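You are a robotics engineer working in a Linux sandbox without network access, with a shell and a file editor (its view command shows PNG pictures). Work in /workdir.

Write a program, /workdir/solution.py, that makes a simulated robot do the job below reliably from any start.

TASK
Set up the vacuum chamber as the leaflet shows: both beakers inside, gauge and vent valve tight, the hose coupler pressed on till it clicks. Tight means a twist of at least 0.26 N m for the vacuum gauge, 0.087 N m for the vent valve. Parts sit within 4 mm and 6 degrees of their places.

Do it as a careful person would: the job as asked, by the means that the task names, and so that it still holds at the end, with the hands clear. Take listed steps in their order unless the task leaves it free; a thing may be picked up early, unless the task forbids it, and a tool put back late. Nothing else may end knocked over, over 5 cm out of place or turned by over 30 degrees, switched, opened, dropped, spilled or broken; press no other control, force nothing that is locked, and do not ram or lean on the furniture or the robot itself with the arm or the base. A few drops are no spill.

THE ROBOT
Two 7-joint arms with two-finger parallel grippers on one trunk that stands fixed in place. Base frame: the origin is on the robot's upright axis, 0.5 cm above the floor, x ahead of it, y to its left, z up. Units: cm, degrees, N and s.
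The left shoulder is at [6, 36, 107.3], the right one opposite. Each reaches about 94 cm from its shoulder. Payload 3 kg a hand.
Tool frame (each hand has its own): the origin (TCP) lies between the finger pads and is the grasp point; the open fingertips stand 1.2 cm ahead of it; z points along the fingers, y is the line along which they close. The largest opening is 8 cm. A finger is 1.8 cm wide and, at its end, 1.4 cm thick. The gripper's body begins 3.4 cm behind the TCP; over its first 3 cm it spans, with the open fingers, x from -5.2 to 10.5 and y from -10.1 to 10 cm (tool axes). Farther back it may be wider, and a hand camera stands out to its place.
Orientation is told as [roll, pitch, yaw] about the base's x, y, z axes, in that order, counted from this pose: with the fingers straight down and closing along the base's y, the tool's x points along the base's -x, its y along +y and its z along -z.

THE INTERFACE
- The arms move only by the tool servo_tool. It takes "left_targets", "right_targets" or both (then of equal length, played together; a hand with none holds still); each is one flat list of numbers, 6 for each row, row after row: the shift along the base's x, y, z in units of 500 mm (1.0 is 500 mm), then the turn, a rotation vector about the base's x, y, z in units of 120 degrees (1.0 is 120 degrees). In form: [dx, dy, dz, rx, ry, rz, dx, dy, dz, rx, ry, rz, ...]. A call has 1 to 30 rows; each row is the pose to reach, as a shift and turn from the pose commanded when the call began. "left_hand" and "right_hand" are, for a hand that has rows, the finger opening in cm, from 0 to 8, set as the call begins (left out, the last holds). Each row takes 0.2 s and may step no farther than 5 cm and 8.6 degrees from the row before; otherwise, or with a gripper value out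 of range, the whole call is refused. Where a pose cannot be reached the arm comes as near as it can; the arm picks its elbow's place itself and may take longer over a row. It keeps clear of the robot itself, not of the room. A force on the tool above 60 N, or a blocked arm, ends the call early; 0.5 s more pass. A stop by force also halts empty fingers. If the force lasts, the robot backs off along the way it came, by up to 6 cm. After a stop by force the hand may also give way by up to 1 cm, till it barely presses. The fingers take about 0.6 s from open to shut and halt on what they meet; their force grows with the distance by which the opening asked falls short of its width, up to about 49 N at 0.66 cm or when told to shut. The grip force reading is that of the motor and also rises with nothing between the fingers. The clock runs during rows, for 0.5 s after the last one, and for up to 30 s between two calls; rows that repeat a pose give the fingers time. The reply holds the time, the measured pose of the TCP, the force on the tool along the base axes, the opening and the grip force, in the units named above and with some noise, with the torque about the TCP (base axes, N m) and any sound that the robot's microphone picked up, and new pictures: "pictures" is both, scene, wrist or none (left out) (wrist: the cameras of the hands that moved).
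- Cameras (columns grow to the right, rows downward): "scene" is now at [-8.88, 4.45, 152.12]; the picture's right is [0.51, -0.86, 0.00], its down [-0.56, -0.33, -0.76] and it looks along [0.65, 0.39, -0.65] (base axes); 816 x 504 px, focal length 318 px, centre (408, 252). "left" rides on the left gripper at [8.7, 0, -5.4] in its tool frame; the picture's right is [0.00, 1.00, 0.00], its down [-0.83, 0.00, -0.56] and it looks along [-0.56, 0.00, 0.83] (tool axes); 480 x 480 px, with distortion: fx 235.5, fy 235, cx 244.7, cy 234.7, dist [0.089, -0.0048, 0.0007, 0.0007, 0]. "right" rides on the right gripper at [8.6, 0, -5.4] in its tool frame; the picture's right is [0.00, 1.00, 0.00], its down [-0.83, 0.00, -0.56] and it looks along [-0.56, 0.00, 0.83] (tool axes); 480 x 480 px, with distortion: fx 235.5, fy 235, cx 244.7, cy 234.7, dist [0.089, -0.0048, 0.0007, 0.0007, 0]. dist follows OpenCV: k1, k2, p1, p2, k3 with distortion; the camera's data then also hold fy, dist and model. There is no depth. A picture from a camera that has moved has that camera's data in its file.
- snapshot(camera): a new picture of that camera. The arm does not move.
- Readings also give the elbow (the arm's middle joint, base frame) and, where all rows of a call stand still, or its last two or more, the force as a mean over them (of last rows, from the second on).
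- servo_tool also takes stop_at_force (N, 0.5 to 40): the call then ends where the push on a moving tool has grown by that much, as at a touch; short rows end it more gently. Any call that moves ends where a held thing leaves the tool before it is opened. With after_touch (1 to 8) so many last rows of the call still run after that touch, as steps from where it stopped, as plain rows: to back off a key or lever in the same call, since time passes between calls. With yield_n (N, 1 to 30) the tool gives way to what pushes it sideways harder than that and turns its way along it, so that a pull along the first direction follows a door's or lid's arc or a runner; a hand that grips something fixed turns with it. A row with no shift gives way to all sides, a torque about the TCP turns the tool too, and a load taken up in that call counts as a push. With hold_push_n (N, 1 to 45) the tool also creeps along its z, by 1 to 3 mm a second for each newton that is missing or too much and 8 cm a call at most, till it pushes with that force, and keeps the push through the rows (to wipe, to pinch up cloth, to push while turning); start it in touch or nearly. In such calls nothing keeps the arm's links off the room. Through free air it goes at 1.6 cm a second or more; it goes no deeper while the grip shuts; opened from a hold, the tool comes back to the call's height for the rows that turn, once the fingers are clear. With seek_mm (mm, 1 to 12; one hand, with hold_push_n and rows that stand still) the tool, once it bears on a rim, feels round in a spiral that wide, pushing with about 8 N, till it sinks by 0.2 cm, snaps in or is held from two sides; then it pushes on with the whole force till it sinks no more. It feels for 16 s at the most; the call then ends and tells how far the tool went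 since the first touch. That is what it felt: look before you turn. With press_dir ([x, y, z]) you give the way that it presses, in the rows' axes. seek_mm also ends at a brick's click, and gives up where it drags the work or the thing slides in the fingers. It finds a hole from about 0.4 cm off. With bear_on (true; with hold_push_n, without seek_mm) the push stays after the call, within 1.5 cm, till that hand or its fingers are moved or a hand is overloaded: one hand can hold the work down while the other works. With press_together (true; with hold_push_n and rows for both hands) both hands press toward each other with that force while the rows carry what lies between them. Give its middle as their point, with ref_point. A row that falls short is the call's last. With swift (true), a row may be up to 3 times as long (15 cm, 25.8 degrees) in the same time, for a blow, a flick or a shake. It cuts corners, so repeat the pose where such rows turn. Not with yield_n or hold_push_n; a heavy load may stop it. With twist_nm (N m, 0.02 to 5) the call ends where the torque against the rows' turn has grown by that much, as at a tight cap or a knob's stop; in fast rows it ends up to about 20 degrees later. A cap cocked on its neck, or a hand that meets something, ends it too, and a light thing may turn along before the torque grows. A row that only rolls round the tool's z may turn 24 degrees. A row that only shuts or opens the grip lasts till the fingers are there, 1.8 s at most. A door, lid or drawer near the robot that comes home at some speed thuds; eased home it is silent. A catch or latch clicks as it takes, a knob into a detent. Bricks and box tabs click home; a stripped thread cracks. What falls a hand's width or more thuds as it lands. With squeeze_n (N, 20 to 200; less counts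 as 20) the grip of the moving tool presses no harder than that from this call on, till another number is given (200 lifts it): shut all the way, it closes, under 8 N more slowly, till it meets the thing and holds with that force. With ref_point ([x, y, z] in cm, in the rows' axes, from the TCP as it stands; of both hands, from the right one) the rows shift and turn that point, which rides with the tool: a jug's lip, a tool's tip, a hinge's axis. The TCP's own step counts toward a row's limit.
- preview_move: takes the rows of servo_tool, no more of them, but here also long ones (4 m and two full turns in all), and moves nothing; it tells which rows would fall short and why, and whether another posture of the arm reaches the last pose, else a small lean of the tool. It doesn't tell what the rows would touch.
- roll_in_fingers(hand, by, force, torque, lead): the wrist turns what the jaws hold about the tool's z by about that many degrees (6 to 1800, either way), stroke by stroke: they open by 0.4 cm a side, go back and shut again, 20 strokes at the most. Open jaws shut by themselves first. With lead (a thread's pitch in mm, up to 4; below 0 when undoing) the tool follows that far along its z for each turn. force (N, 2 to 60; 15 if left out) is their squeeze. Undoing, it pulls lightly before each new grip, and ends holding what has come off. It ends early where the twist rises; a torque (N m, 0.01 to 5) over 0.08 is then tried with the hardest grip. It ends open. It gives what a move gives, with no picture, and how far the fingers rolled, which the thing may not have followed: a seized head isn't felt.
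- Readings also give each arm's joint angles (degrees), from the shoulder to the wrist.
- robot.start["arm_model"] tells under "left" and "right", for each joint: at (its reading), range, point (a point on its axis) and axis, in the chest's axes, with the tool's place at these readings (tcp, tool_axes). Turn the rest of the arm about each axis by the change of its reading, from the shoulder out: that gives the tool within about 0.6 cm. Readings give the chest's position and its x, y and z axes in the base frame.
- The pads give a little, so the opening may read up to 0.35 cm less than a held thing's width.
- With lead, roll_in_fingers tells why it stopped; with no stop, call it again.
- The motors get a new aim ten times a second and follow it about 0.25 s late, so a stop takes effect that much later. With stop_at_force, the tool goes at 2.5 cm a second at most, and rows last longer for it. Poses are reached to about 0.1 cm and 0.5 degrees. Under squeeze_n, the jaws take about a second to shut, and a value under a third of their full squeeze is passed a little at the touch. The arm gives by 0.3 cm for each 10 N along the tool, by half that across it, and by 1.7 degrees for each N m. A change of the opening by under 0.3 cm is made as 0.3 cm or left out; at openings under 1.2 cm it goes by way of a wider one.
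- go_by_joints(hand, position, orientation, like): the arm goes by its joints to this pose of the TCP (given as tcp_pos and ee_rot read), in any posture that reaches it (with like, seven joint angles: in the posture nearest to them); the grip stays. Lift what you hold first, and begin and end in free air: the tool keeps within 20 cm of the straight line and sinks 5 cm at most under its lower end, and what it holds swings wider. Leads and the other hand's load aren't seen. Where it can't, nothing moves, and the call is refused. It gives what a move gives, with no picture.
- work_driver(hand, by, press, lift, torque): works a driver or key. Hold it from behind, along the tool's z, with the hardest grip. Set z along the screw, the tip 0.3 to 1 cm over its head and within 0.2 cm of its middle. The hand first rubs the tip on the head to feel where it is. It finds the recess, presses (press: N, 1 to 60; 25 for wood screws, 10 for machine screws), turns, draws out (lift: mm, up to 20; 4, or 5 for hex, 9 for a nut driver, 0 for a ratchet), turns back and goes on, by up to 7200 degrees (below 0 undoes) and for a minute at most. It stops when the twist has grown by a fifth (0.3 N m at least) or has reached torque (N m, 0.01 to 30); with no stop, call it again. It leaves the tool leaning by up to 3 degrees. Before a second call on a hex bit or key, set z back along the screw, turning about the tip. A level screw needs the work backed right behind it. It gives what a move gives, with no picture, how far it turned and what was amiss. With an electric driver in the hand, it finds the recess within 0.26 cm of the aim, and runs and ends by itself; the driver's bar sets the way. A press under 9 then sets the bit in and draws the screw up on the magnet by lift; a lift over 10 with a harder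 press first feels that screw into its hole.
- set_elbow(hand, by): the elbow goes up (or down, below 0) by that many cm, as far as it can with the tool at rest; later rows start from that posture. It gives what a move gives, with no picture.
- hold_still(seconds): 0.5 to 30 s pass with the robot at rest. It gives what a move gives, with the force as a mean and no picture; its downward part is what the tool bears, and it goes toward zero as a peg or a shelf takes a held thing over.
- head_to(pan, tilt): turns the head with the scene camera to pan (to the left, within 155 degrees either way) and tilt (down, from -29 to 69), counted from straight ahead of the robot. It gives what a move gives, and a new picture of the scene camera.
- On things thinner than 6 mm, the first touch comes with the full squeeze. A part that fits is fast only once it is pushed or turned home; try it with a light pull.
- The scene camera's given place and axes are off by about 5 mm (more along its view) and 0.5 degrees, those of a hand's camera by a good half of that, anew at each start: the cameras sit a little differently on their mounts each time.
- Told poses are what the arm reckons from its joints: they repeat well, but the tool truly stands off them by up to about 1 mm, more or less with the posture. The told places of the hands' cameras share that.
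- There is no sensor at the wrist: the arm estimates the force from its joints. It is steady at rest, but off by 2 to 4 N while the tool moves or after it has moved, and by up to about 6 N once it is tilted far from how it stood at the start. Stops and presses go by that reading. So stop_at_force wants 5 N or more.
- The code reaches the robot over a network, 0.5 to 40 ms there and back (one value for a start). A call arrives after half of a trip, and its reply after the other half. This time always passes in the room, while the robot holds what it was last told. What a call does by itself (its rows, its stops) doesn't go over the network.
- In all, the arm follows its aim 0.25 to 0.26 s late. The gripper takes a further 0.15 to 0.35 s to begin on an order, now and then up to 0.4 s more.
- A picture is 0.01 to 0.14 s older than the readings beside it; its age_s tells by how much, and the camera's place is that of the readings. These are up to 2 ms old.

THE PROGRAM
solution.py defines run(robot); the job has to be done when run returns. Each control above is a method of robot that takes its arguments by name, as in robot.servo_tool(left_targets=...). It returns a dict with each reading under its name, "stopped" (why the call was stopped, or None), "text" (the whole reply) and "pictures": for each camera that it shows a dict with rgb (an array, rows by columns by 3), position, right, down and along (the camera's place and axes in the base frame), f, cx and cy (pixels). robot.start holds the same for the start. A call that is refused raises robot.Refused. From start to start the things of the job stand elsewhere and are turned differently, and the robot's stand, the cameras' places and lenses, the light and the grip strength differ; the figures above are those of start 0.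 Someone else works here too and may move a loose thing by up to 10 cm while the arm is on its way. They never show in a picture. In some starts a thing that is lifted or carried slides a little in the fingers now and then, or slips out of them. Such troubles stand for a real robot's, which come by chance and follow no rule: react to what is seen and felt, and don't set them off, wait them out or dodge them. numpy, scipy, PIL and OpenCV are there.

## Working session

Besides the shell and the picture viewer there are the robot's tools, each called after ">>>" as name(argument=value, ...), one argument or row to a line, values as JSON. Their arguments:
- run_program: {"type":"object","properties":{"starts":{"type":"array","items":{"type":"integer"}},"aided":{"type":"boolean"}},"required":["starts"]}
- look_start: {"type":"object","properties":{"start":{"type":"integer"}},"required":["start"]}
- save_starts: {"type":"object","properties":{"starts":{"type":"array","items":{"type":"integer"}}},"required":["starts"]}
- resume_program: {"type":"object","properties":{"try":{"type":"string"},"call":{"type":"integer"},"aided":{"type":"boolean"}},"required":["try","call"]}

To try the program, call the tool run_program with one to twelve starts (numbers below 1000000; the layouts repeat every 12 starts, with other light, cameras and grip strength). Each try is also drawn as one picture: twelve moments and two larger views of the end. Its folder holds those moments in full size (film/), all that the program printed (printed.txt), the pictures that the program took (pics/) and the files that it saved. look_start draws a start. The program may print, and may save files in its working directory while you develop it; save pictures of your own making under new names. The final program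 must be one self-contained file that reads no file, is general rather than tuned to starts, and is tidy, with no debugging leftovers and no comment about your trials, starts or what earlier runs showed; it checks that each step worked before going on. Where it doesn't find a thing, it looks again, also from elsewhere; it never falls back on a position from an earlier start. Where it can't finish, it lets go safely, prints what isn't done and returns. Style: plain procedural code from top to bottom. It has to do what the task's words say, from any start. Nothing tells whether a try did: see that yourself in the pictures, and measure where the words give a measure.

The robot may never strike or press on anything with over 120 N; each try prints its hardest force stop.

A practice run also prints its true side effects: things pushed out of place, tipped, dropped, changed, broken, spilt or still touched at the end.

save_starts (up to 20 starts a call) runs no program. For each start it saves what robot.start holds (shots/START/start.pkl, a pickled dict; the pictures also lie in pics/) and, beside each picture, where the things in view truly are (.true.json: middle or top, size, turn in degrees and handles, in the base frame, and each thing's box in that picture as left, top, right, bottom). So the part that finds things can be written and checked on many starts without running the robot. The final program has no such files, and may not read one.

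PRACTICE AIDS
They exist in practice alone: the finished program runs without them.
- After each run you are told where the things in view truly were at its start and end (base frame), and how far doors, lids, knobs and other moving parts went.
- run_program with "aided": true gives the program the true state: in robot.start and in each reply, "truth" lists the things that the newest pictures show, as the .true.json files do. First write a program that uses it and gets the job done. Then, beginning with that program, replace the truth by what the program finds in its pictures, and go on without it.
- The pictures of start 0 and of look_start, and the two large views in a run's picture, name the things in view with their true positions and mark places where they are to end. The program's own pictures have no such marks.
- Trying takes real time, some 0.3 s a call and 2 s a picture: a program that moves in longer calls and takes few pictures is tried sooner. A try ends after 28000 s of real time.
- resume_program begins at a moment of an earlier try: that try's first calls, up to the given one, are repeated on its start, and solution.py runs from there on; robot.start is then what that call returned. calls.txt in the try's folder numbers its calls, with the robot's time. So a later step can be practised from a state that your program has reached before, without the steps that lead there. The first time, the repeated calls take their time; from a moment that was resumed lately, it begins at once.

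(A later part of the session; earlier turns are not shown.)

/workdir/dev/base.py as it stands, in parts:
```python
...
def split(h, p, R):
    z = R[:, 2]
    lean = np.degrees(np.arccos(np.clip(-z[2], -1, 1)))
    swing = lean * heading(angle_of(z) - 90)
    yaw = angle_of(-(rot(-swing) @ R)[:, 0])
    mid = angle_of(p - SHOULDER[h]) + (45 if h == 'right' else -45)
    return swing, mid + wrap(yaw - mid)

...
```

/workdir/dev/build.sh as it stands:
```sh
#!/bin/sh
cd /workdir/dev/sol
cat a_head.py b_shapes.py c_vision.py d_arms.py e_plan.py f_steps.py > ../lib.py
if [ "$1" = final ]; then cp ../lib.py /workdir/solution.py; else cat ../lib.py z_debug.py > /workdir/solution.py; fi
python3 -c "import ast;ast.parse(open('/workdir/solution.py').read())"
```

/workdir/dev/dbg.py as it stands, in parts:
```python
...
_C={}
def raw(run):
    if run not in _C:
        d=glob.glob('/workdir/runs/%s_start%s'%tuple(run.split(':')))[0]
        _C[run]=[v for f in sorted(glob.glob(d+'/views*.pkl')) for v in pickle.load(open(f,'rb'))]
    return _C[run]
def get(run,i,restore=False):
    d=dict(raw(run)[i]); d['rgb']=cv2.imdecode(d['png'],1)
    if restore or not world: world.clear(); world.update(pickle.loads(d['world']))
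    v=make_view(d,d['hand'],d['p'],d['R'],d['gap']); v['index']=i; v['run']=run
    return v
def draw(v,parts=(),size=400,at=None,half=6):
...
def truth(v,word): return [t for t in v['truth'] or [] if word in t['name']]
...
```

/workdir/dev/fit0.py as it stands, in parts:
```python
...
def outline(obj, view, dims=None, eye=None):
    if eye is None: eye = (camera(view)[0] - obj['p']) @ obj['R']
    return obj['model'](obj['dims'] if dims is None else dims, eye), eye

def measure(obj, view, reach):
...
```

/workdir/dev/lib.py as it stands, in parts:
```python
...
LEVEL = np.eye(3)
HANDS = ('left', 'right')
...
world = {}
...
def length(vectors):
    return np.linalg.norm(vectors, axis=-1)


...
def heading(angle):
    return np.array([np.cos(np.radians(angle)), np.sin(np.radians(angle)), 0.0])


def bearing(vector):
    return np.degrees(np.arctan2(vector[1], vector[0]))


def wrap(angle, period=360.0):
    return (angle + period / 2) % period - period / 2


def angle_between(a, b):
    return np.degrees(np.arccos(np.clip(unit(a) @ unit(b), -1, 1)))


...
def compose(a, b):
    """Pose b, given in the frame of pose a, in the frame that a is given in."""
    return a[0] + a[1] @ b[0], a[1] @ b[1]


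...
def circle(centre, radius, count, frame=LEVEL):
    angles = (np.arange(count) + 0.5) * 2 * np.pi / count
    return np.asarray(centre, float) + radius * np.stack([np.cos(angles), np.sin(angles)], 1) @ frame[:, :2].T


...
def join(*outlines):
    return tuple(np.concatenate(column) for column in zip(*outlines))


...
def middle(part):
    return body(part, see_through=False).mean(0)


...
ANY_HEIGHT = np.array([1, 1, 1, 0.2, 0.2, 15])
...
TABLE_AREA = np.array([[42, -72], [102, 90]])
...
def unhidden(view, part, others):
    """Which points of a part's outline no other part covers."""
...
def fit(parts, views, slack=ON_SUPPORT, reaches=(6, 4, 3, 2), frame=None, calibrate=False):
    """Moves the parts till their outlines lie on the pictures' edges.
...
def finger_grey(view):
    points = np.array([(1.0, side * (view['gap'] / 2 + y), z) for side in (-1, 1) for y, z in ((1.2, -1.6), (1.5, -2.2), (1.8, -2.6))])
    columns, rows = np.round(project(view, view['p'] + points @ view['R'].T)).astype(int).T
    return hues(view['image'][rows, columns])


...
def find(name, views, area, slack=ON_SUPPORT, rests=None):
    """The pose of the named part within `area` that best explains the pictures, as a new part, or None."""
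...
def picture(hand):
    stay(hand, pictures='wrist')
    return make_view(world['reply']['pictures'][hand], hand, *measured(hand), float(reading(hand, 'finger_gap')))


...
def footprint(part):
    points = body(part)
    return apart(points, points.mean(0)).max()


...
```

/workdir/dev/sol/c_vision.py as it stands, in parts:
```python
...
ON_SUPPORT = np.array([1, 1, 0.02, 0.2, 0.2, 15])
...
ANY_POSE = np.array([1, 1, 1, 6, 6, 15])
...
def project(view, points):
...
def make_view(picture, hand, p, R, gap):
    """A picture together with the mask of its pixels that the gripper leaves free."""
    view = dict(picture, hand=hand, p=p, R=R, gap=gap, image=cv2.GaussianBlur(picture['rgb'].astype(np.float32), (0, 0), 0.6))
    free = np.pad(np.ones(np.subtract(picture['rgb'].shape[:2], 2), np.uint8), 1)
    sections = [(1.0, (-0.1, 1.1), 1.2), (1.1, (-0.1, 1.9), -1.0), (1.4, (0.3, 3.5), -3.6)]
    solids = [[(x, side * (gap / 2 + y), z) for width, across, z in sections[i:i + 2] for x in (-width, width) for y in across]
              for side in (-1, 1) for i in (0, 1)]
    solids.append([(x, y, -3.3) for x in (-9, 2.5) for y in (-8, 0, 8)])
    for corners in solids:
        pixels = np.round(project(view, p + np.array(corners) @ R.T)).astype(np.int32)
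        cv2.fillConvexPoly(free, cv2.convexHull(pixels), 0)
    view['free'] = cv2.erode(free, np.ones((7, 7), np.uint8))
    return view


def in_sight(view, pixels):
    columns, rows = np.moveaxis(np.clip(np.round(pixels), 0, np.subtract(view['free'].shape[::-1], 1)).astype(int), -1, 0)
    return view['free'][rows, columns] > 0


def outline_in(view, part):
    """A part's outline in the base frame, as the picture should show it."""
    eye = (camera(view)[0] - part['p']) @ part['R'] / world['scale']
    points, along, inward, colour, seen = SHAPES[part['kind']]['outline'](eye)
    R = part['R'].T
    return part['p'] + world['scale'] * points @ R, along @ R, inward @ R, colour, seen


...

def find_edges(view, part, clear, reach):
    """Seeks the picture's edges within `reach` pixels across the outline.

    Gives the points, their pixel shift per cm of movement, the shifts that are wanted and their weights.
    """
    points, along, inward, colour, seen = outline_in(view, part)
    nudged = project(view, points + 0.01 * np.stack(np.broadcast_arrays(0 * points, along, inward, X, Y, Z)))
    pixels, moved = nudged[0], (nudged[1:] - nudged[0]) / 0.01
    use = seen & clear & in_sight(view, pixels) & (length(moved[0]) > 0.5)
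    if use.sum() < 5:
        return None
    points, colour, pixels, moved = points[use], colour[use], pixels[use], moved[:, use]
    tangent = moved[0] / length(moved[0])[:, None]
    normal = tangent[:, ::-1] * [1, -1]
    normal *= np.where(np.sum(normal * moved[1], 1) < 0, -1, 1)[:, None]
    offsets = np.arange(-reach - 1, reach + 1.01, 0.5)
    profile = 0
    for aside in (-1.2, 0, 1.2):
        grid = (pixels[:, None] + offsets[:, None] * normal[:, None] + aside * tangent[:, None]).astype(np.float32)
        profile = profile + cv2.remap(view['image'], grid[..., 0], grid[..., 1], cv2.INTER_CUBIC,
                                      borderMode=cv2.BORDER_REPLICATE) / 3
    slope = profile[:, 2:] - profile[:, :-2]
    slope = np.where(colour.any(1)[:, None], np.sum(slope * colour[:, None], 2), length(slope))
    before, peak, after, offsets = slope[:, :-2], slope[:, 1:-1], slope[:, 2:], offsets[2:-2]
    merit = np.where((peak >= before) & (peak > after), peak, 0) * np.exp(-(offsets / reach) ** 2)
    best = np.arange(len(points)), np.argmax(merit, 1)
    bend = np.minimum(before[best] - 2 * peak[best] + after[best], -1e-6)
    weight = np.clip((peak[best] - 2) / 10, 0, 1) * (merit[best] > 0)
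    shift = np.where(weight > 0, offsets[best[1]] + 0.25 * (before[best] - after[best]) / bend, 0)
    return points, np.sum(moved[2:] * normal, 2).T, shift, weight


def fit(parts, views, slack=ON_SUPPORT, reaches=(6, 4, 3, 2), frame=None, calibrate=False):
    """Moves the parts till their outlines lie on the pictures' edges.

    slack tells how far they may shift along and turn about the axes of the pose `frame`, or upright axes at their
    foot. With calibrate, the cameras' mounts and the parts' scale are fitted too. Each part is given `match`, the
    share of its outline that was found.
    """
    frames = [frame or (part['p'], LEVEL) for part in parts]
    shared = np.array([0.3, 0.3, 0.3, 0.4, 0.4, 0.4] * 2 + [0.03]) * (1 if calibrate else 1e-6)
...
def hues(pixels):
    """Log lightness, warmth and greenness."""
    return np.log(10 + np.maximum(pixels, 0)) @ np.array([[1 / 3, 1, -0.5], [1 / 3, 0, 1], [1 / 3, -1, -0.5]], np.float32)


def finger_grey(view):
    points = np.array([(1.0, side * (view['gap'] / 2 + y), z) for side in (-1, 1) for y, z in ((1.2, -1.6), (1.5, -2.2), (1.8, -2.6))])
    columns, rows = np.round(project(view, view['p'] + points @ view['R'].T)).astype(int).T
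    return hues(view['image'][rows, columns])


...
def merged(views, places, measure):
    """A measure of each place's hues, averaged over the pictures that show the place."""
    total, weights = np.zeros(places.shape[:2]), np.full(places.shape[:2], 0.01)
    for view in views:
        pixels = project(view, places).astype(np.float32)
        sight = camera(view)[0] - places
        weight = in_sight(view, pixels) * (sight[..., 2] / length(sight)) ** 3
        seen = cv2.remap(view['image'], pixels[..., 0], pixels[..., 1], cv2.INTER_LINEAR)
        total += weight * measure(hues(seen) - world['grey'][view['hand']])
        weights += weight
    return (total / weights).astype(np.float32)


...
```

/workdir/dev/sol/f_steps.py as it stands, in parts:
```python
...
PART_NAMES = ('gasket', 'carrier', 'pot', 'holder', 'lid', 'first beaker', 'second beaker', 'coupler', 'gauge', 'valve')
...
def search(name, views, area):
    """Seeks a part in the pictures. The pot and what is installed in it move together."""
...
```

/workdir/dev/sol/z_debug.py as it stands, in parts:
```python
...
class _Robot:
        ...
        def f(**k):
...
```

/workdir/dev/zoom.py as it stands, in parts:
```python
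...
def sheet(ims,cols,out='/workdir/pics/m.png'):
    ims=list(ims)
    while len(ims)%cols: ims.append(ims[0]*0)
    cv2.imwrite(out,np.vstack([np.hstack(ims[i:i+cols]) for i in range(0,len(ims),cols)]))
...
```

```bash
cd /workdir/dev; ./lg 018 50 | grep -B8 "lower -> False" | grep -v "force on" | head -1;  ./lg 018 50 | grep -A9 "place_part second" | grep "measure\|refit.*carr" | head -4; ./lg 018 50 | grep -B12 "place_part second" | grep "refit\|lower" | head -5; ./lg 018 52 | grep -B5 "gasket is not" | head -5; cat > t10.py <<'E'
from dbg import *
import dbg
V=[get('018:51',i,i==0) for i in range(14)]
world['parts']={}; parts=world['parts']; views=V
world['grey'] = {hand: np.median([finger_grey(v) for v in views if v['hand'] == hand], (0, 1)) for hand in HANDS}; print(world['grey'])
for name in PART_NAMES:
    found = find(name, views, TABLE_AREA, ANY_HEIGHT if name in PART_NAMES[:2] else ANY_HEIGHT * (1, 1, 0.2, 1, 1, 1))
    if found: parts[name]=found; print(name,middle(found),round(found['match'],2),end=' | ')
    if name in ('carrier', 'lid', 'valve'):
        fit(list(parts.values()), views, ANY_HEIGHT, (6, 4, 3, 2), calibrate=True)
        world['table'] = np.median([part['p'][2] for name, part in parts.items() if name in PART_NAMES[:5]]); print('\nT',world['table'],world['scale'],world['mount'])
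for name in PART_NAMES:
    found=find(name,views,TABLE_AREA); print(name,middle(found),round(found['match'],2),end=' | ')
print([(get('018:51',i)['gap']) for i in range(28)])
sheet([draw(get('018:51',i),parts.values(),400) for i in (2,5,9,10,11,14,21,27)],4)
E
python3 t10.py
```

```text
 187 368 lower -> False off [0.01 -0.66 1.44] F [1. -0.3 -1.4] second beaker c[67.28 14.63 80.84] y15 t0.1 m62 | err [0.08 0.13 0.44] y18.0 t6
 130 290 measure_load -> v41 hold [0.04 -0.06 6.71] [141.82 108.3 3.21] second beaker c[62.29 15.54 93.93] y15 t2.5 m67 | err [-0.01 0.24 0.53] y14.0 t0
 130 290 refit -> True v[41] carrier c[67.19 10.66 79.37] y-91 t0.3 m81 | err [0.09 -0.04 -0.03] y88.0 t0
 133 294 measure_load -> v42 hold [0.04 -0.08 6.72] [141.86 108.3 3.33] second beaker c[67.31 15.28 90.45] y15 t0.2 m62 | err [0.01 0.28 0.45] y15.0 t3
 133 294 refit -> True v[41, 42] carrier c[67.1 10.68 79.38] y-92 t0.3 m68 | err [0. -0.02 -0.02] y88.0 t0
 99 223 refit -> True v[31, 32, 33] first beaker c[78.53 22.08 78.46] y0 t0.1 m87 | err [0.03 0.08 0.06] y-22.0 t0
 104 234 refit -> True v[34] carrier c[67.17 10.72 79.3] y-91 t0.3 m80 | err [0.07 0.02 -0.1] y88.0 t0
 107 238 refit -> True v[34, 35] carrier c[67.1 10.74 79.37] y-91 t0.2 m82 | err [-0. 0.04 -0.03] y88.0 t0
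 112 249 lower -> True off [0. -0.06 0.11] F [-0.4 -0.3 4.8] first beaker c[66.95 6.12 79.47] y30 t0.3 m65 | err [-0.05 0.12 0.07] y8.0 t0
 118 260 refit -> True v[36, 37] first beaker c[66.97 6.08 79.5] y30 t0.4 m80 | err [0.07 0.08 0.1] y8.0 t0
 181 413 measure_load -> v55 hold [0.73 0.04 3.08] [0.24 -167.98 -0.15] lid c[52.28 22.76 92.89] y-101 t0.1 m80 | err [0.08 -0.04 0.09] y-102.0 t0
 181 413 refit -> False v[55] gasket c[64.9 20.14 84.45] y0 t0.4 m69 | err [0. 0.04 -0.05] y-78.0 t0
 185 421 refit -> False v[56, 57] gasket c[64.9 20.14 84.45] y0 t0.4 m69 | err [0. 0.04 -0.05] y-78.0 t0
 185 421 search -> False gasket c[64.9 20.14 84.45] y0 t0.4 m69 | err [0. 0.04 -0.05] y-78.0 t0
 189 431 search -> False gasket c[64.9 20.14 84.45] y0 t0.4 m69 | err [0. 0.04 -0.05] y-78.0 t0
{'left': array([ 4.92,  0.02, -0.03], dtype=float32), 'right': array([ 5.09, -0.09,  0.07], dtype=float32)}
gasket [57.3  45.54 74.1 ] 0.67 | carrier [63.33 20.24 74.58] 0.59 | 
T 73.30466293295805 0.9987030130867247 {'left': array([ 0.24,  0.09, -0.54, -0.02, -0.14, -0.04]), 'right': array([-0.22, -0.28,  0.04, -0.12, -0.22, -0.11])}
pot [85.53  3.5  78.73] 0.86 | holder [ 72.72 -32.    74.66] 0.82 | lid [ 67.28 -10.16  76.85] 0.9 | 
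T 73.3939523551451 0.998091824327999 {'left': array([ 0.22,  0.15, -0.55,  0.05, -0.07, -0.16]), 'right': array([-0.33, -0.19, -0.05, -0.01, -0.1 , -0.02])}
first beaker [85.21 38.44 77.59] 0.88 | second beaker [100.97  64.51  77.52] 0.29 | coupler [ 75.21 -38.43  77.89] 0.86 | gauge [ 65.41 -26.05  74.52] 0.68 | valve [ 69.46 -43.82  74.85] 0.64 | 
T 73.40114997640583 0.9980612356767993 {'left': array([ 0.2 ,  0.16, -0.55,  0.08, -0.05, -0.15]), 'right': array([-0.32, -0.18, -0.06,  0.02, -0.11, -0.01])}
gasket [57.15 45.67 74.49] 0.86 | carrier [63.18 20.25 74.85] 0.93 | pot [85.62  3.51 78.65] 0.91 | holder [ 72.71 -32.01  74.8 ] 0.91 | lid [ 67.27 -10.18  77.03] 0.89 | first beaker [85.24 38.44 77.54] 0.89 | second beaker [101.18  64.58  77.53] 0.32 | coupler [ 75.21 -38.43  77.89] 0.85 | gauge [ 65.41 -26.05  74.5 ] 0.69 | valve [ 69.45 -43.8   74.9 ] 0.65 | [8.0, 8.0, 8.0, 8.0, 8.0, 8.0, 8.0, 8.0, 8.0, 8.0, 8.0, 8.0, 8.0, 8.0, 8.0, 8.0, 8.0, 8.0, 8.0, 8.0, 8.0, 8.0, 8.0, 8.0, 8.0, 8.0, 8.0, 8.0]
```

View /workdir/pics/m.png

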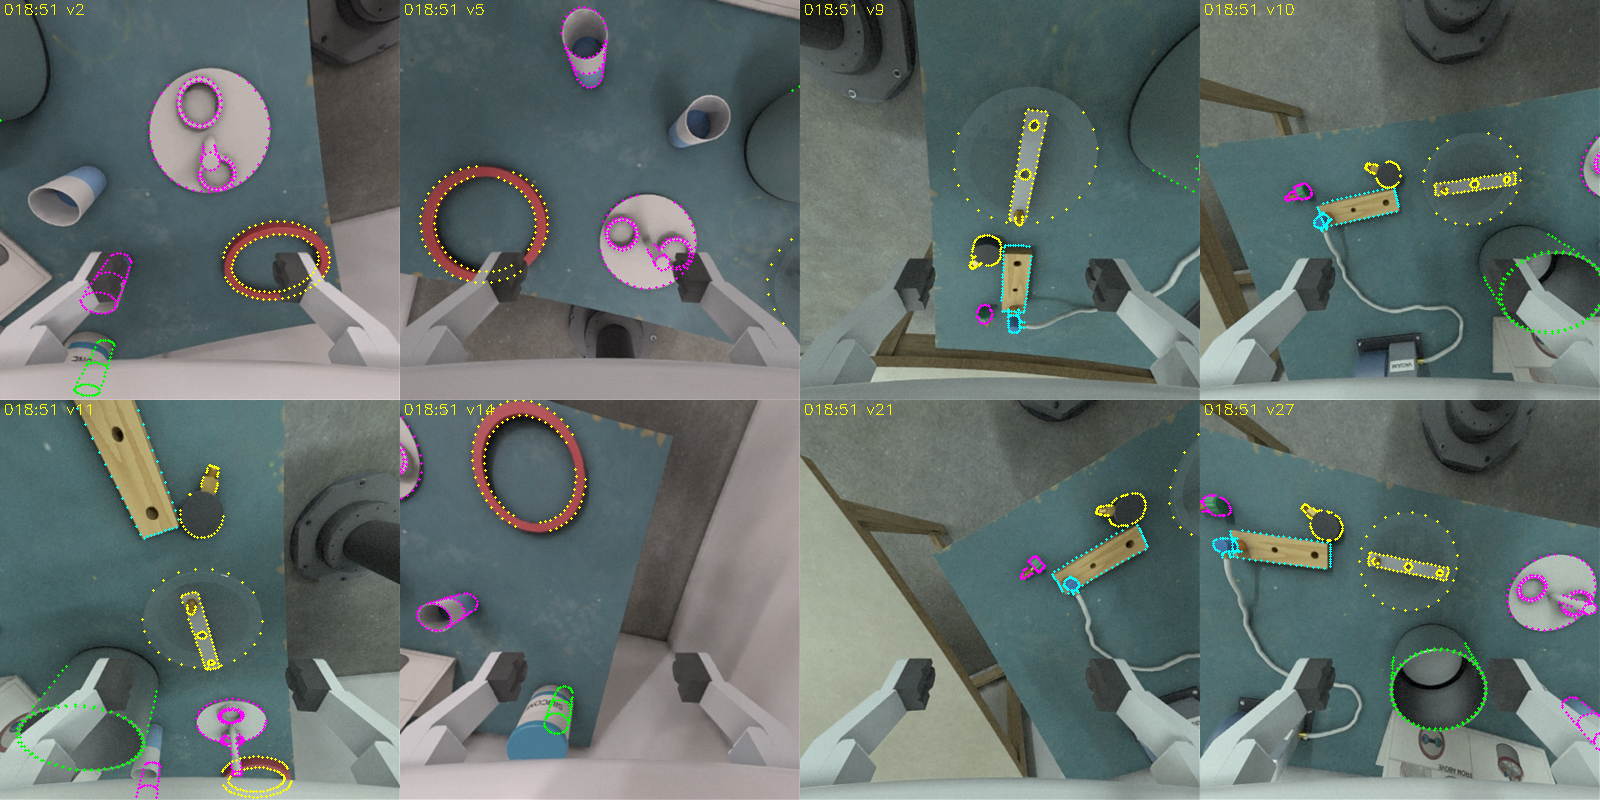

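```bash
cd /workdir/dev; cat > bench.py <<'E'
from dbg import *
import re,dbg
from collections import defaultdict
NAMES={'pot':'vacuum pot','carrier':'cup carrier','beaker':'silicone beaker','gasket':'rim gasket','lid':'chamber lid','gauge':'vacuum gauge','valve':'vent valve','coupler':'hose coupler','holder':'fittings holder'}
CEN={'pot':5.25,'carrier':4.5,'beaker':4,'gasket':.8,'lid':3,'gauge':3.65,'valve':2.4,'coupler':2,'holder':1.8}
def centre(part): return part['p']+part['R']@(CEN[part['kind']]*Z+(.6*Y if part['kind']=='coupler' else 0))
def err(part,v):
    ts=truth(v,NAMES[part['kind']])
    if not ts: return None,None
    t=min(ts,key=lambda t:length(t['centre']-centre(part))); return centre(part)-t['centre'],t
def refits(run):
    seen=set()
    for l in open(glob.glob('/workdir/runs/%s_start%s'%tuple(run.split(':')))[0]+'/log.txt'):
        m=re.search(r'refit -> (\w+) v(\[.*?\]) ([a-z ]+) c\[',l)
        if m and len(eval(m[2]))<3 and (m[2],m[3]) not in seen: seen.add((m[2],m[3])); yield eval(m[2]),m[3]
def bench(runs):
    rng=np.random.default_rng(0); P=defaultdict(list); N=defaultdict(list)
    for run in runs:
        for idx,name in refits(run):
            get(run,idx[-1],True); views=[get(run,i) for i in idx]; part=world['parts'][name]
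            e,t=err(part,views[-1])
            if e is None or length(e)>.7 or abs(t['tilt']-angle_between(part['R'][:,2],Z))>7: continue
            if part['kind'] in('lid','carrier') and abs(wrap(bearing(part['R'][:,0])-t['yaw'],180))>4: continue
            trial=dict(part); fit([trial],views,ON_SUPPORT if length(e)<.25 else ANY_POSE,(8,6,4,3,2)); e=err(trial,views[-1])[0]
            P[part['kind']].append((trial['match'],np.hypot(*e[:2]),run[4:]+str(idx[-1:])))
            trial=dict(part); trial['p']=trial['p']+heading(rng.uniform(0,360))*rng.uniform(1.5,7); fit([trial],views,ON_SUPPORT,(8,6,4,3,2))
            if length(err(trial,views[-1])[0])>.6: N[part['kind']].append(trial['match'])
        dbg._C.clear()
    for k in P:
        A=np.array([p[:2] for p in P[k]]); print('%8s'%k,len(A),np.percentile(A[:,0],[0,3,10,50]),'neg',np.percentile(N[k],[50,90,100]),'xy',np.percentile(A[:,1],[50,90,100]),*[p[2] for p in sorted(P[k])[:3]])
if __name__=='__main__': bench(['018:%d'%s for s in range(48,60) if s!=51])
E
time python3 bench.py; cp -r sol sol_018
python3 - <<'E'
s=open('sol/c_vision.py').read()
old=s[s.index("def find_edges("):s.index("def fit(")]
new='''def find_edges(view, part, clear, reach):
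    """Seeks the picture's edges within `reach` steps across the outline. A step is a pixel, but 0.07 cm at least.

    Gives the points, their shift in steps per cm of movement, the shifts that are wanted and their weights.
    """
    points, along, inward, colour, seen = outline_in(view, part)
    nudged = project(view, points + 0.01 * np.stack(np.broadcast_arrays(0 * points, along, inward, X, Y, Z)))
    pixels, moved = nudged[0], (nudged[1:] - nudged[0]) / 0.01
    use = seen & clear & in_sight(view, pixels) & (length(moved[0]) > 0.5)
    if use.sum() < 5:
        return None
    points, colour, pixels, moved = points[use], colour[use], pixels[use], moved[:, use]
    step = np.maximum(0.07 * view['f'] / length(points - view['position']), 1)[:, None]
    tangent = moved[0] / length(moved[0])[:, None]
    normal = tangent[:, ::-1] * [1, -1]
    normal *= np.where(np.sum(normal * moved[1], 1) < 0, -1, 1)[:, None]
    offsets = np.arange(-reach - 1.5, reach + 1.51, 0.5)
    profile = 0
    for aside in (-2, -1, 0, 1, 2):
        grid = pixels[:, None] + step[:, None] * (offsets[:, None] * normal[:, None] + aside * tangent[:, None])
        profile = profile + sample(view['contrast'], grid) / 5
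    slope = profile[:, 4:] - profile[:, :-4]
    slope = np.where(colour.any(1)[:, None], np.sum(slope * colour[:, None], 2), length(slope) - 1.5)
    before, peak, after, offsets = slope[:, :-2], slope[:, 1:-1], slope[:, 2:], offsets[3:-3]
    merit = np.where((peak >= before) & (peak > after), peak, 0) * np.exp(-(offsets / reach) ** 2)
    best = np.arange(len(points)), np.argmax(merit, 1)
    bend = np.minimum(before[best] - 2 * peak[best] + after[best], -1e-6)
    weight = np.clip((peak[best] - 2) / 10, 0, 1) * (merit[best] > 0)
    shift = np.where(weight > 0, offsets[best[1]] + 0.25 * (before[best] - after[best]) / bend, 0)
    return points, np.sum(moved[2:] * normal, 2).T / step, shift, weight


'''
s=s.replace(old,new)
s=s.replace("""    view = dict(picture, hand=hand, p=p, R=R, gap=gap, image=cv2.GaussianBlur(picture['rgb'].astype(np.float32), (0, 0), 0.6))
""","""    image = cv2.GaussianBlur(picture['rgb'].astype(np.float32), (0, 0), 0.6)
    view = dict(picture, hand=hand, p=p, R=R, gap=gap, image=image, contrast=18 * np.sqrt(image + 5))
""")
s=s.replace('''def in_sight(''','''def sample(image, pixels):
    return cv2.remap(image, pixels.astype(np.float32), None, cv2.INTER_CUBIC, borderMode=cv2.BORDER_REPLICATE)


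def in_sight(''')
s=s.replace("""    columns, rows = np.round(project(view, view['p'] + points @ view['R'].T)).astype(int).T
    return hues(view['image'][rows, columns])""","""    return hues(sample(view['image'], project(view, view['p'] + points[None] @ view['R'].T)))[0]""")
s=s.replace("""        pixels = project(view, places).astype(np.float32)
""","""        pixels = project(view, places)
""").replace("""        seen = cv2.remap(view['image'], pixels[..., 0], pixels[..., 1], cv2.INTER_LINEAR)
        total += weight * measure(hues(seen) - world""","""        total += weight * measure(hues(sample(view['image'], pixels)) - world""")
open('sol/c_vision.py','w').write(s)
E
./build.sh; python3 bench.py
```

```text
 carrier 85 [0.55 0.57 0.66 0.83] neg [0.16 0.24 0.3 ] xy [0.06 0.11 0.14] 57[35] 52[35] 49[35]
     pot 85 [0.31 0.35 0.43 0.86] neg [0.1  0.16 0.2 ] xy [0.08 0.19 0.43] 54[23] 56[23] 48[18]
  beaker 65 [0.67 0.69 0.7  0.81] neg [0.13 0.23 0.32] xy [0.08 0.16 0.21] 55[47] 55[43] 55[41]
  gasket 40 [0.33 0.34 0.37 0.61] neg [0.02 0.04 0.1 ] xy [0.08 0.17 0.2 ] 56[60] 58[50] 52[57]
     lid 91 [0.45 0.62 0.7  0.83] neg [0.14 0.25 0.39] xy [0.07 0.14 0.24] 50[72] 54[117] 54[93]
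   gauge 45 [0.36 0.4  0.57 0.75] neg [0.09 0.18 0.28] xy [0.08 0.17 0.18] 58[65] 58[69] 58[61]
   valve 22 [0.57 0.61 0.67 0.81] neg [0.02 0.06 0.12] xy [0.08 0.19 0.23] 57[85] 59[77] 57[80]
 coupler 7 [0.8  0.81 0.83 0.86] neg [0.1  0.18 0.27] xy [0.14 0.17 0.18] 50[96] 56[101] 56[96]
 carrier 85 [0.54 0.59 0.67 0.83] neg [0.2  0.29 0.37] xy [0.07 0.11 0.15] 57[35] 52[35] 49[35]
     pot 85 [0.28 0.38 0.43 0.88] neg [0.15 0.24 0.27] xy [0.08 0.16 0.44] 54[23] 53[25] 57[23]
  beaker 65 [0.63 0.65 0.67 0.82] neg [0.18 0.27 0.38] xy [0.08 0.17 0.2 ] 55[47] 55[49] 55[37]
  gasket 40 [0.34 0.37 0.51 0.68] neg [0.03 0.05 0.29] xy [0.07 0.15 0.2 ] 52[57] 56[60] 49[56]
     lid 91 [0.47 0.64 0.73 0.84] neg [0.17 0.28 0.41] xy [0.07 0.14 0.24] 50[72] 54[117] 54[118]
   gauge 45 [0.48 0.53 0.6  0.74] neg [0.15 0.24 0.33] xy [0.08 0.16 0.19] 54[95] 57[74] 48[65]
   valve 22 [0.72 0.73 0.76 0.84] neg [0.06 0.13 0.27] xy [0.08 0.19 0.26] 57[85] 57[90] 57[80]
 coupler 7 [0.79 0.79 0.79 0.87] neg [0.14 0.26 0.31] xy [0.16 0.18 0.18] 50[96] 52[112] 56[96]
real	0m22.376s
user	0m22.248s
sys	0m0.300s
```

```bash
cd /workdir/dev; cat >> dbg.py <<'E'
def drawfit(v,part,size=400,half=None):
    at=middle(part); half=half or footprint(part)*1.5+1
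    im=draw(v,[],size,at,half); c=project(v,at); s=size/2/(half*v['f']/length(at-v['position']))
    e=find_edges(v,part,unhidden(v,part,[o for n,o in world['parts'].items() if n!=part['name']]),2)
    if e:
        for q,sh,w in zip((project(v,e[0])-c)*s+size/2,e[2],e[3]): cv2.circle(im,(int(q[0]),int(q[1])),2,(0,0,255) if w<.2 else (0,255,0) if abs(sh)<1 else (0,255,255),-1)
    cv2.putText(im,'m%d'%(100*part['match']),(3,30),0,.5,(0,255,255)); return im
E
python3 - <<'E'
s=open('dbg.py').read(); a=s.index("if __name__"); b=s.index("def drawfit"); open('dbg.py','w').write(s[:a]+s[b:]+s[a:b])
E
cat > v2.py <<'E'
from dbg import *
ims=[]
for a in sys.argv[1:]:
    run,i,n=a.split('/'); v=get(run,int(i),True); p=dict([p for k,p in world['parts'].items() if n in k][0])
    fit([p],[v],np.array([.1,.1,.1,.2,.2,.5])); ims.append(drawfit(v,p))
sheet(ims,4)
E
python3 v2.py 018:54/23/pot 018:52/57/gasket 018:50/72/lid 018:54/95/gauge 018:57/35/carrier 018:50/41/second 018:54/72/gasket 018:55/47/first
```

```text
(no output)
```

View /workdir/pics/m.png

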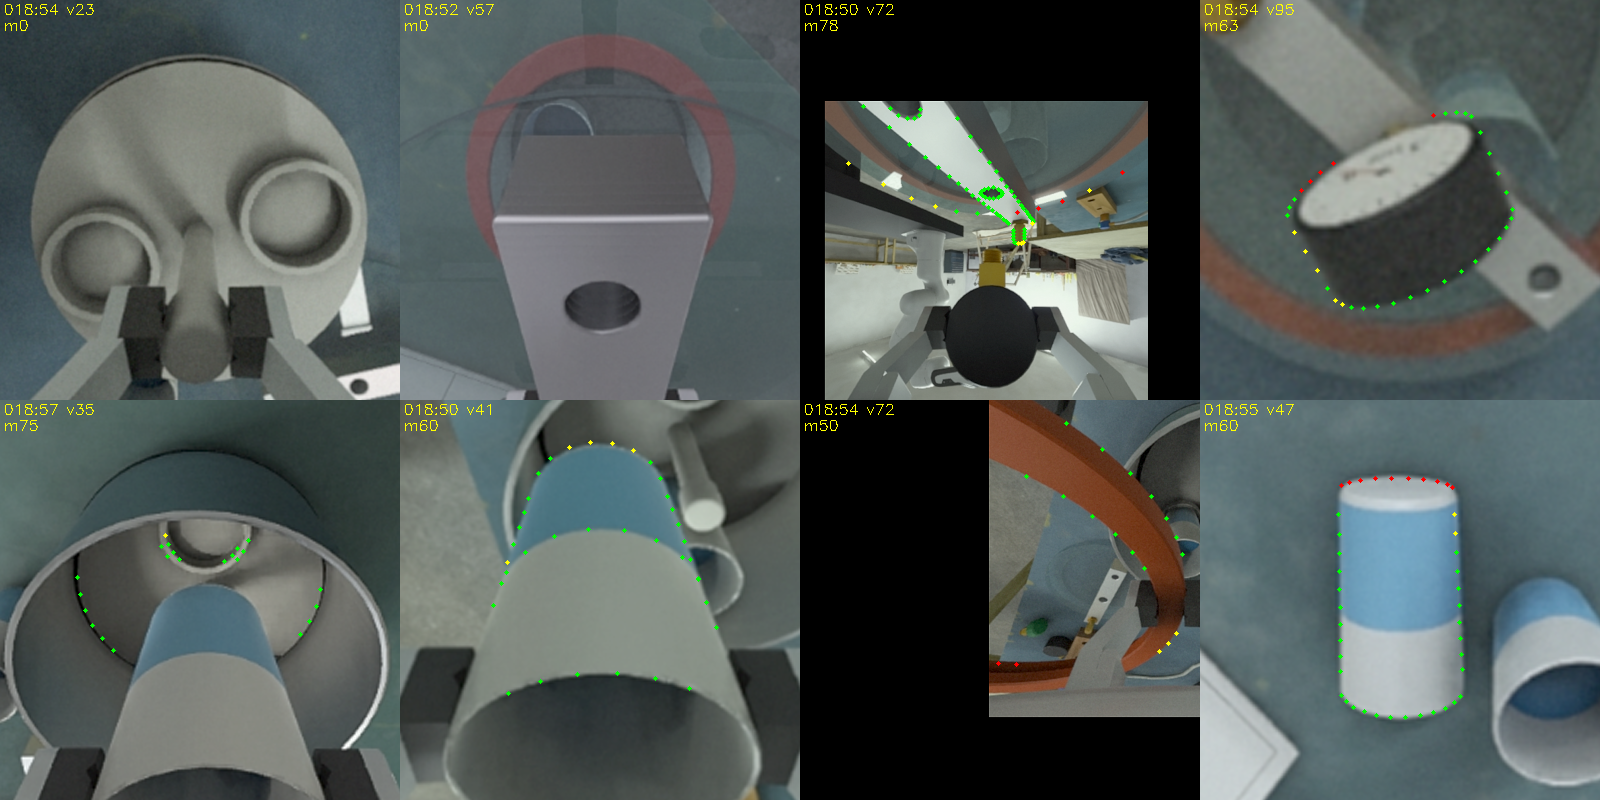

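```bash
cd /workdir/dev; cat > calib.py <<'E'
from bench import *
import dbg
LAB=[]
_ring,_line=dbg.ring,dbg.line
def tag(o,label):
    LAB.append(label); return (o[0],o[1]*(1+len(LAB)*1e-5))+o[2:]
dbg.ring=lambda c,r,col,n,fr=LEVEL:tag(_ring(c,r,col,n,fr),'O%.2f@%.2f'%(r,c[2] if fr is LEVEL else c[1]))
dbg.line=lambda a,b,i,col,n,seen=True:tag(_line(a,b,i,col,n,seen),'|%.1f-%.1f'%(a[2],b[2]) if abs(a[2]-b[2])>.01 else '-%d'%n)
R=defaultdict(list)
for run in ['018:%d'%s for s in range(48,60) if s!=51]:
    prev=None
    for i in range(14,len(raw(run))):
        v=get(run,i,True); load=world['load'] and world['load'][0]
        for name,part in world['parts'].items():
            if part['kind'] not in sys.argv[1:] or (name==load and prev==load): continue
            e,t=err(part,v)
            if e is None or length(e)>.25 or abs(t['tilt']-angle_between(part['R'][:,2],Z))>1.6 or length(middle(part)-v['position'])>33: continue
            if part['kind'] in('lid','carrier') and abs(wrap(bearing(part['R'][:,0])-t['yaw'],180))>1.5: continue
            part=dict(part,p=part['p']-e); LAB.clear(); P,al=outline_in(v,part)[:2]; lab=[LAB[int(round((l-1)/1e-5))-1] for l in length(al)]
            ed=find_edges(v,part,unhidden(v,part,[o for n,o in world['parts'].items() if n!=name]),4)
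            if not ed: continue
            for q,g,sh,w in zip(*ed):
                R[part['kind'],name==load,lab[np.argmin(length(P-q))]].append((sh/length(g),w))
        prev=load
    dbg._C.clear()
last=None
for k in sorted(R):
    A=np.array(R[k]); good=A[A[:,1]>.3,0]
    if k[:2]!=last: print('\n'+k[0],'HELD' if k[1] else '',end=': ')
    last=k[:2]
    if len(good)>10: print('%s %+.2f~%.2f(%d%%)'%(k[2],np.median(good),np.subtract(*np.percentile(good,[75,25]))/1.35,100*len(good)/len(A)),end='  ')
E
time python3 calib.py pot carrier beaker gasket lid gauge valve coupler; python3 v2.py 018:54/22/pot 018:52/55/gasket 018:56/59/gasket 018:57/22/pot
```

```text
beaker : O2.03@0.00 +0.09~0.14(63%)  O2.35@4.45 +0.01~0.06(64%)  O2.48@8.00 +0.05~0.07(99%)  O2.60@8.00 -0.06~0.07(97%)  |0.5-7.5 -0.02~0.08(99%)  
beaker HELD: O2.03@0.00 +0.11~0.07(95%)  O2.35@4.45 +0.04~0.04(98%)  O2.48@8.00 +0.06~0.05(100%)  O2.60@8.00 -0.09~0.05(50%)  |0.5-7.5 -0.02~0.06(100%)  
carrier : O0.90@9.00 +0.02~0.07(99%)  O2.22@1.60 -0.00~0.07(96%)  O2.63@1.60 -0.01~0.07(98%)  O7.95@0.00 +0.09~0.30(83%)  O7.95@0.45 -0.00~0.09(95%)  |3.0-6.5 -0.02~0.08(99%)  |7.4-8.8 -0.00~0.07(99%)  
carrier HELD: O0.90@9.00 +0.04~0.10(100%)  O2.22@1.60 -0.03~0.07(100%)  O2.63@1.60 -0.03~0.07(99%)  O7.95@0.45 -0.06~0.05(94%)  |3.0-6.5 -0.00~0.06(100%)  
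coupler : -4 -0.01~0.10(76%)  O1.00@4.00 +0.01~0.07(99%)  O1.05@2.05 +0.07~0.06(100%)  |0.2-1.8 +0.04~0.12(100%)  |2.2-3.8 +0.02~0.09(100%)  
coupler HELD: O1.00@4.00 -0.01~0.08(100%)  O1.05@2.05 +0.10~0.06(100%)  |0.2-1.8 +0.02~0.17(100%)  
gasket : O7.80@1.00 -0.09~0.13(96%)  O7.80@1.60 -0.01~0.06(99%)  O9.30@0.00 +0.05~0.08(99%)  O9.30@1.60 +0.06~0.06(99%)  
gasket HELD: O9.30@0.00 +0.08~0.02(100%)  
gauge : -4 +0.04~0.08(97%)  O0.52@0.00 +0.07~0.09(94%)  O2.50@-1.10 +0.04~0.09(93%)  O2.50@1.10 +0.04~0.08(98%)  |0.2-0.8 -0.02~0.13(90%)  |1.1-2.2 -0.07~0.13(75%)  
gauge HELD: O0.52@0.00 +0.08~0.03(90%)  O2.50@-1.10 +0.11~0.07(98%)  O2.50@1.10 -0.00~0.08(94%)  |0.2-0.8 +0.01~0.03(100%)  |1.1-2.2 -0.00~0.04(76%)  
lid : -20 -0.01~0.05(99%)  -5 -0.01~0.06(99%)  O0.44@6.00 +0.00~0.07(99%)  O0.52@3.80 +0.03~0.07(99%)  O0.70@3.80 +0.02~0.07(99%)  O9.60@0.60 +0.02~0.11(95%)  O9.60@1.60 +0.04~0.09(84%)  |4.6-5.8 -0.02~0.10(99%)  
lid HELD: -20 -0.03~0.09(92%)  -5 +0.03~0.04(100%)  O0.44@6.00 -0.03~0.04(100%)  O0.52@3.80 +0.03~0.08(100%)  O0.70@3.80 +0.00~0.08(100%)  O9.60@1.60 +0.00~0.07(82%)  |4.6-5.8 -0.05~0.09(100%)  
pot : O8.25@10.50 -0.03~0.07(86%)  O8.60@10.50 -0.02~0.07(75%)  |1.0-9.0 -0.02~0.10(93%)  
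valve : O0.34@0.00 +0.07~0.10(99%)  O1.38@4.80 +0.00~0.09(99%)  O1.50@3.20 +0.06~0.10(88%)  |0.2-0.8 +0.02~0.09(97%)  |1.1-2.2 +0.01~0.10(95%)  |3.4-4.5 -0.00~0.09(99%)  
valve HELD: O0.34@0.00 +0.12~0.09(100%)  O1.38@4.80 +0.05~0.07(100%)  O1.50@3.20 +0.07~0.06(61%)  |0.2-0.8 +0.05~0.09(100%)  |1.1-2.2 -0.02~0.09(100%)  
real	0m22.960s
user	0m22.626s
sys	0m0.536s
```

View /workdir/pics/m.png

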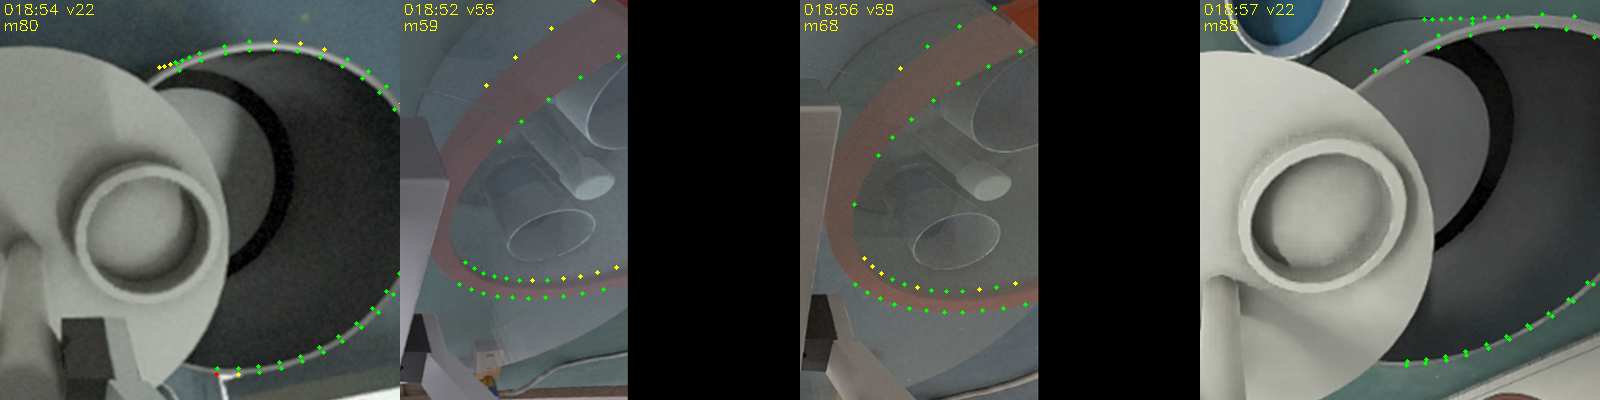

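```bash
cd /workdir/dev; cat > slides.py <<'E'
from bench import *
import dbg
for d in sorted(glob.glob('../runs/%s_start*'%sys.argv[1])):
    run=sys.argv[1]+':'+d.split('start')[1]; prev=None; out=[]
    for i in range(14,len(raw(run))):
        r=raw(run)[i]; w=pickle.loads(r['world']); load=w['load'] and w['load'][0]
        if load:
            if load!=prev: hold=w['load'][1]
            part=dict(w['parts'][load]); part['p'],part['R']=compose((r['p'],r['R']),hold)
            e,t=err(part,r)
            if e is not None:
                dt=t['tilt']-angle_between(part['R'][:,2],Z)
                if length(e)>.27 or abs(dt)>2.5: out.append('v%d %s tool%s dt%.0f'%(i,part['kind'],np.round(-e@r['R'],1),dt))
        prev=load
    print(run,' | '.join(out)); dbg._C.clear()
E
python3 slides.py 018; for s in 53 54 55; do grep -B2 "the held\|stopped in row [479] (" ../runs/018_start$s/trace.txt > /dev/null; for c in $(grep "! .*left the tool" ../runs/018_start$s/log.txt | awk '{print $1}'); do awk -v c=$c '$1>=c-2 && $1<=c' ../runs/018_start$s/trace.txt | sed 's/{.*}//; s/ r\[.*\] g/ g/' | tr '\n' ';'; echo; done; done
```

```text
018:48 v48 gasket tool[-0.6  0.1 -0.1] dt-0 | v49 gasket tool[-0.5  0.1 -0.1] dt-0 | v77 valve tool[0.  0.  0.3] dt-0 | v78 valve tool[-0.  -0.   0.3] dt0
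018:49 v22 carrier tool[-0.2  0.1  1.6] dt-0 | v23 carrier tool[-0.1  0.   1.6] dt-0 | v48 gasket tool[-0.6  0.2 -0.1] dt-0 | v49 gasket tool[-0.6  0.1 -0. ] dt-1
018:50 v46 beaker tool[-0.1 -0.1  0.5] dt-0 | v47 beaker tool[-0.1 -0.   0.5] dt-1 | v53 gasket tool[-0.3 -0.  -0. ] dt-0
018:51 
018:52 v48 gasket tool[-0.3  0.2  0. ] dt-0 | v76 gauge tool[ 0.5  0.1 -0. ] dt-0 | v77 gauge tool[ 0.5  0.  -0.1] dt0 | v109 coupler tool[-0.1 -0.   0.8] dt3 | v110 coupler tool[-0.   0.   0.9] dt1
018:53 
018:54 v53 beaker tool[0.  0.  0.3] dt-0 | v72 gasket tool[ 0.5  0.  -0.2] dt3 | v73 gasket tool[ 0.7  0.  -0.2] dt1 | v113 valve tool[-0.4  0.   0.9] dt-2 | v117 valve tool[-0.7  0.   1.1] dt8 | v118 valve tool[-0.7  0.   1.2] dt7
018:55 
018:56 v52 gasket tool[ 0.4  0.  -0. ] dt-1 | v53 gasket tool[ 0.4  0.  -0. ] dt1 | v76 gauge tool[ 0.2 -0.1  0.1] dt4
018:57 v67 gauge tool[-0.  -0.   0.1] dt3
018:58 v43 gasket tool[-0.3  0.1 -0.1] dt3
018:59 v23 carrier tool[ 0.  -0.   0.3] dt1 | v68 gauge tool[0.1 0.1 0.2] dt6 | v69 gauge tool[0.1 0.1 0.3] dt-1
116 264.5 (225) l n20  p[65.05, 10.82, 116.49] g5.17 ;117 265.4 (226) l n2  p[65.02, 10.82, 116.5] g5.17 ;118 268.6 (229) l n9  p[74.24, 27.32, 96.53] g4.14 stopped in row 9 (;
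126 295.9 (228) l n8  p[84.74, 18.23, 81.32] g5.11 ;127 297.5 (229) l n5  p[84.68, 18.24, 83.29] g5.11 ;128 298.6 (230) l n14  p[84.73, 18.2, 91.71] g4.62 stopped in row 4 (;
240 558.6 (411) l n8  p[79.78, 48.5, 75.5] g1.35 ;241 560.1 (412) l n5  p[79.86, 48.54, 77.45] g1.35 ;242 561.5 (413) l n18  p[79.8, 48.48, 85.81] g0.0 stopped in row 4 (;
444 1037.1 (894) r n8  p[55.92, -29.49, 75.7] g4.75 ;445 1038.6 (895) r n5  p[55.94, -29.45, 77.76] g4.75 ;446 1039.9 (896) r n20  p[55.91, -29.51, 86.41] g2.07 stopped in row 4 (;
102 236.8 (193) l n8  p[82.97, 27.58, 81.67] g5.08 ;103 238.3 (194) l n5  p[82.92, 27.55, 83.65] g5.08 ;104 240.8 (196) l n14  p[80.8, 26.07, 96.65] g2.55 stopped in row 7 (;
```

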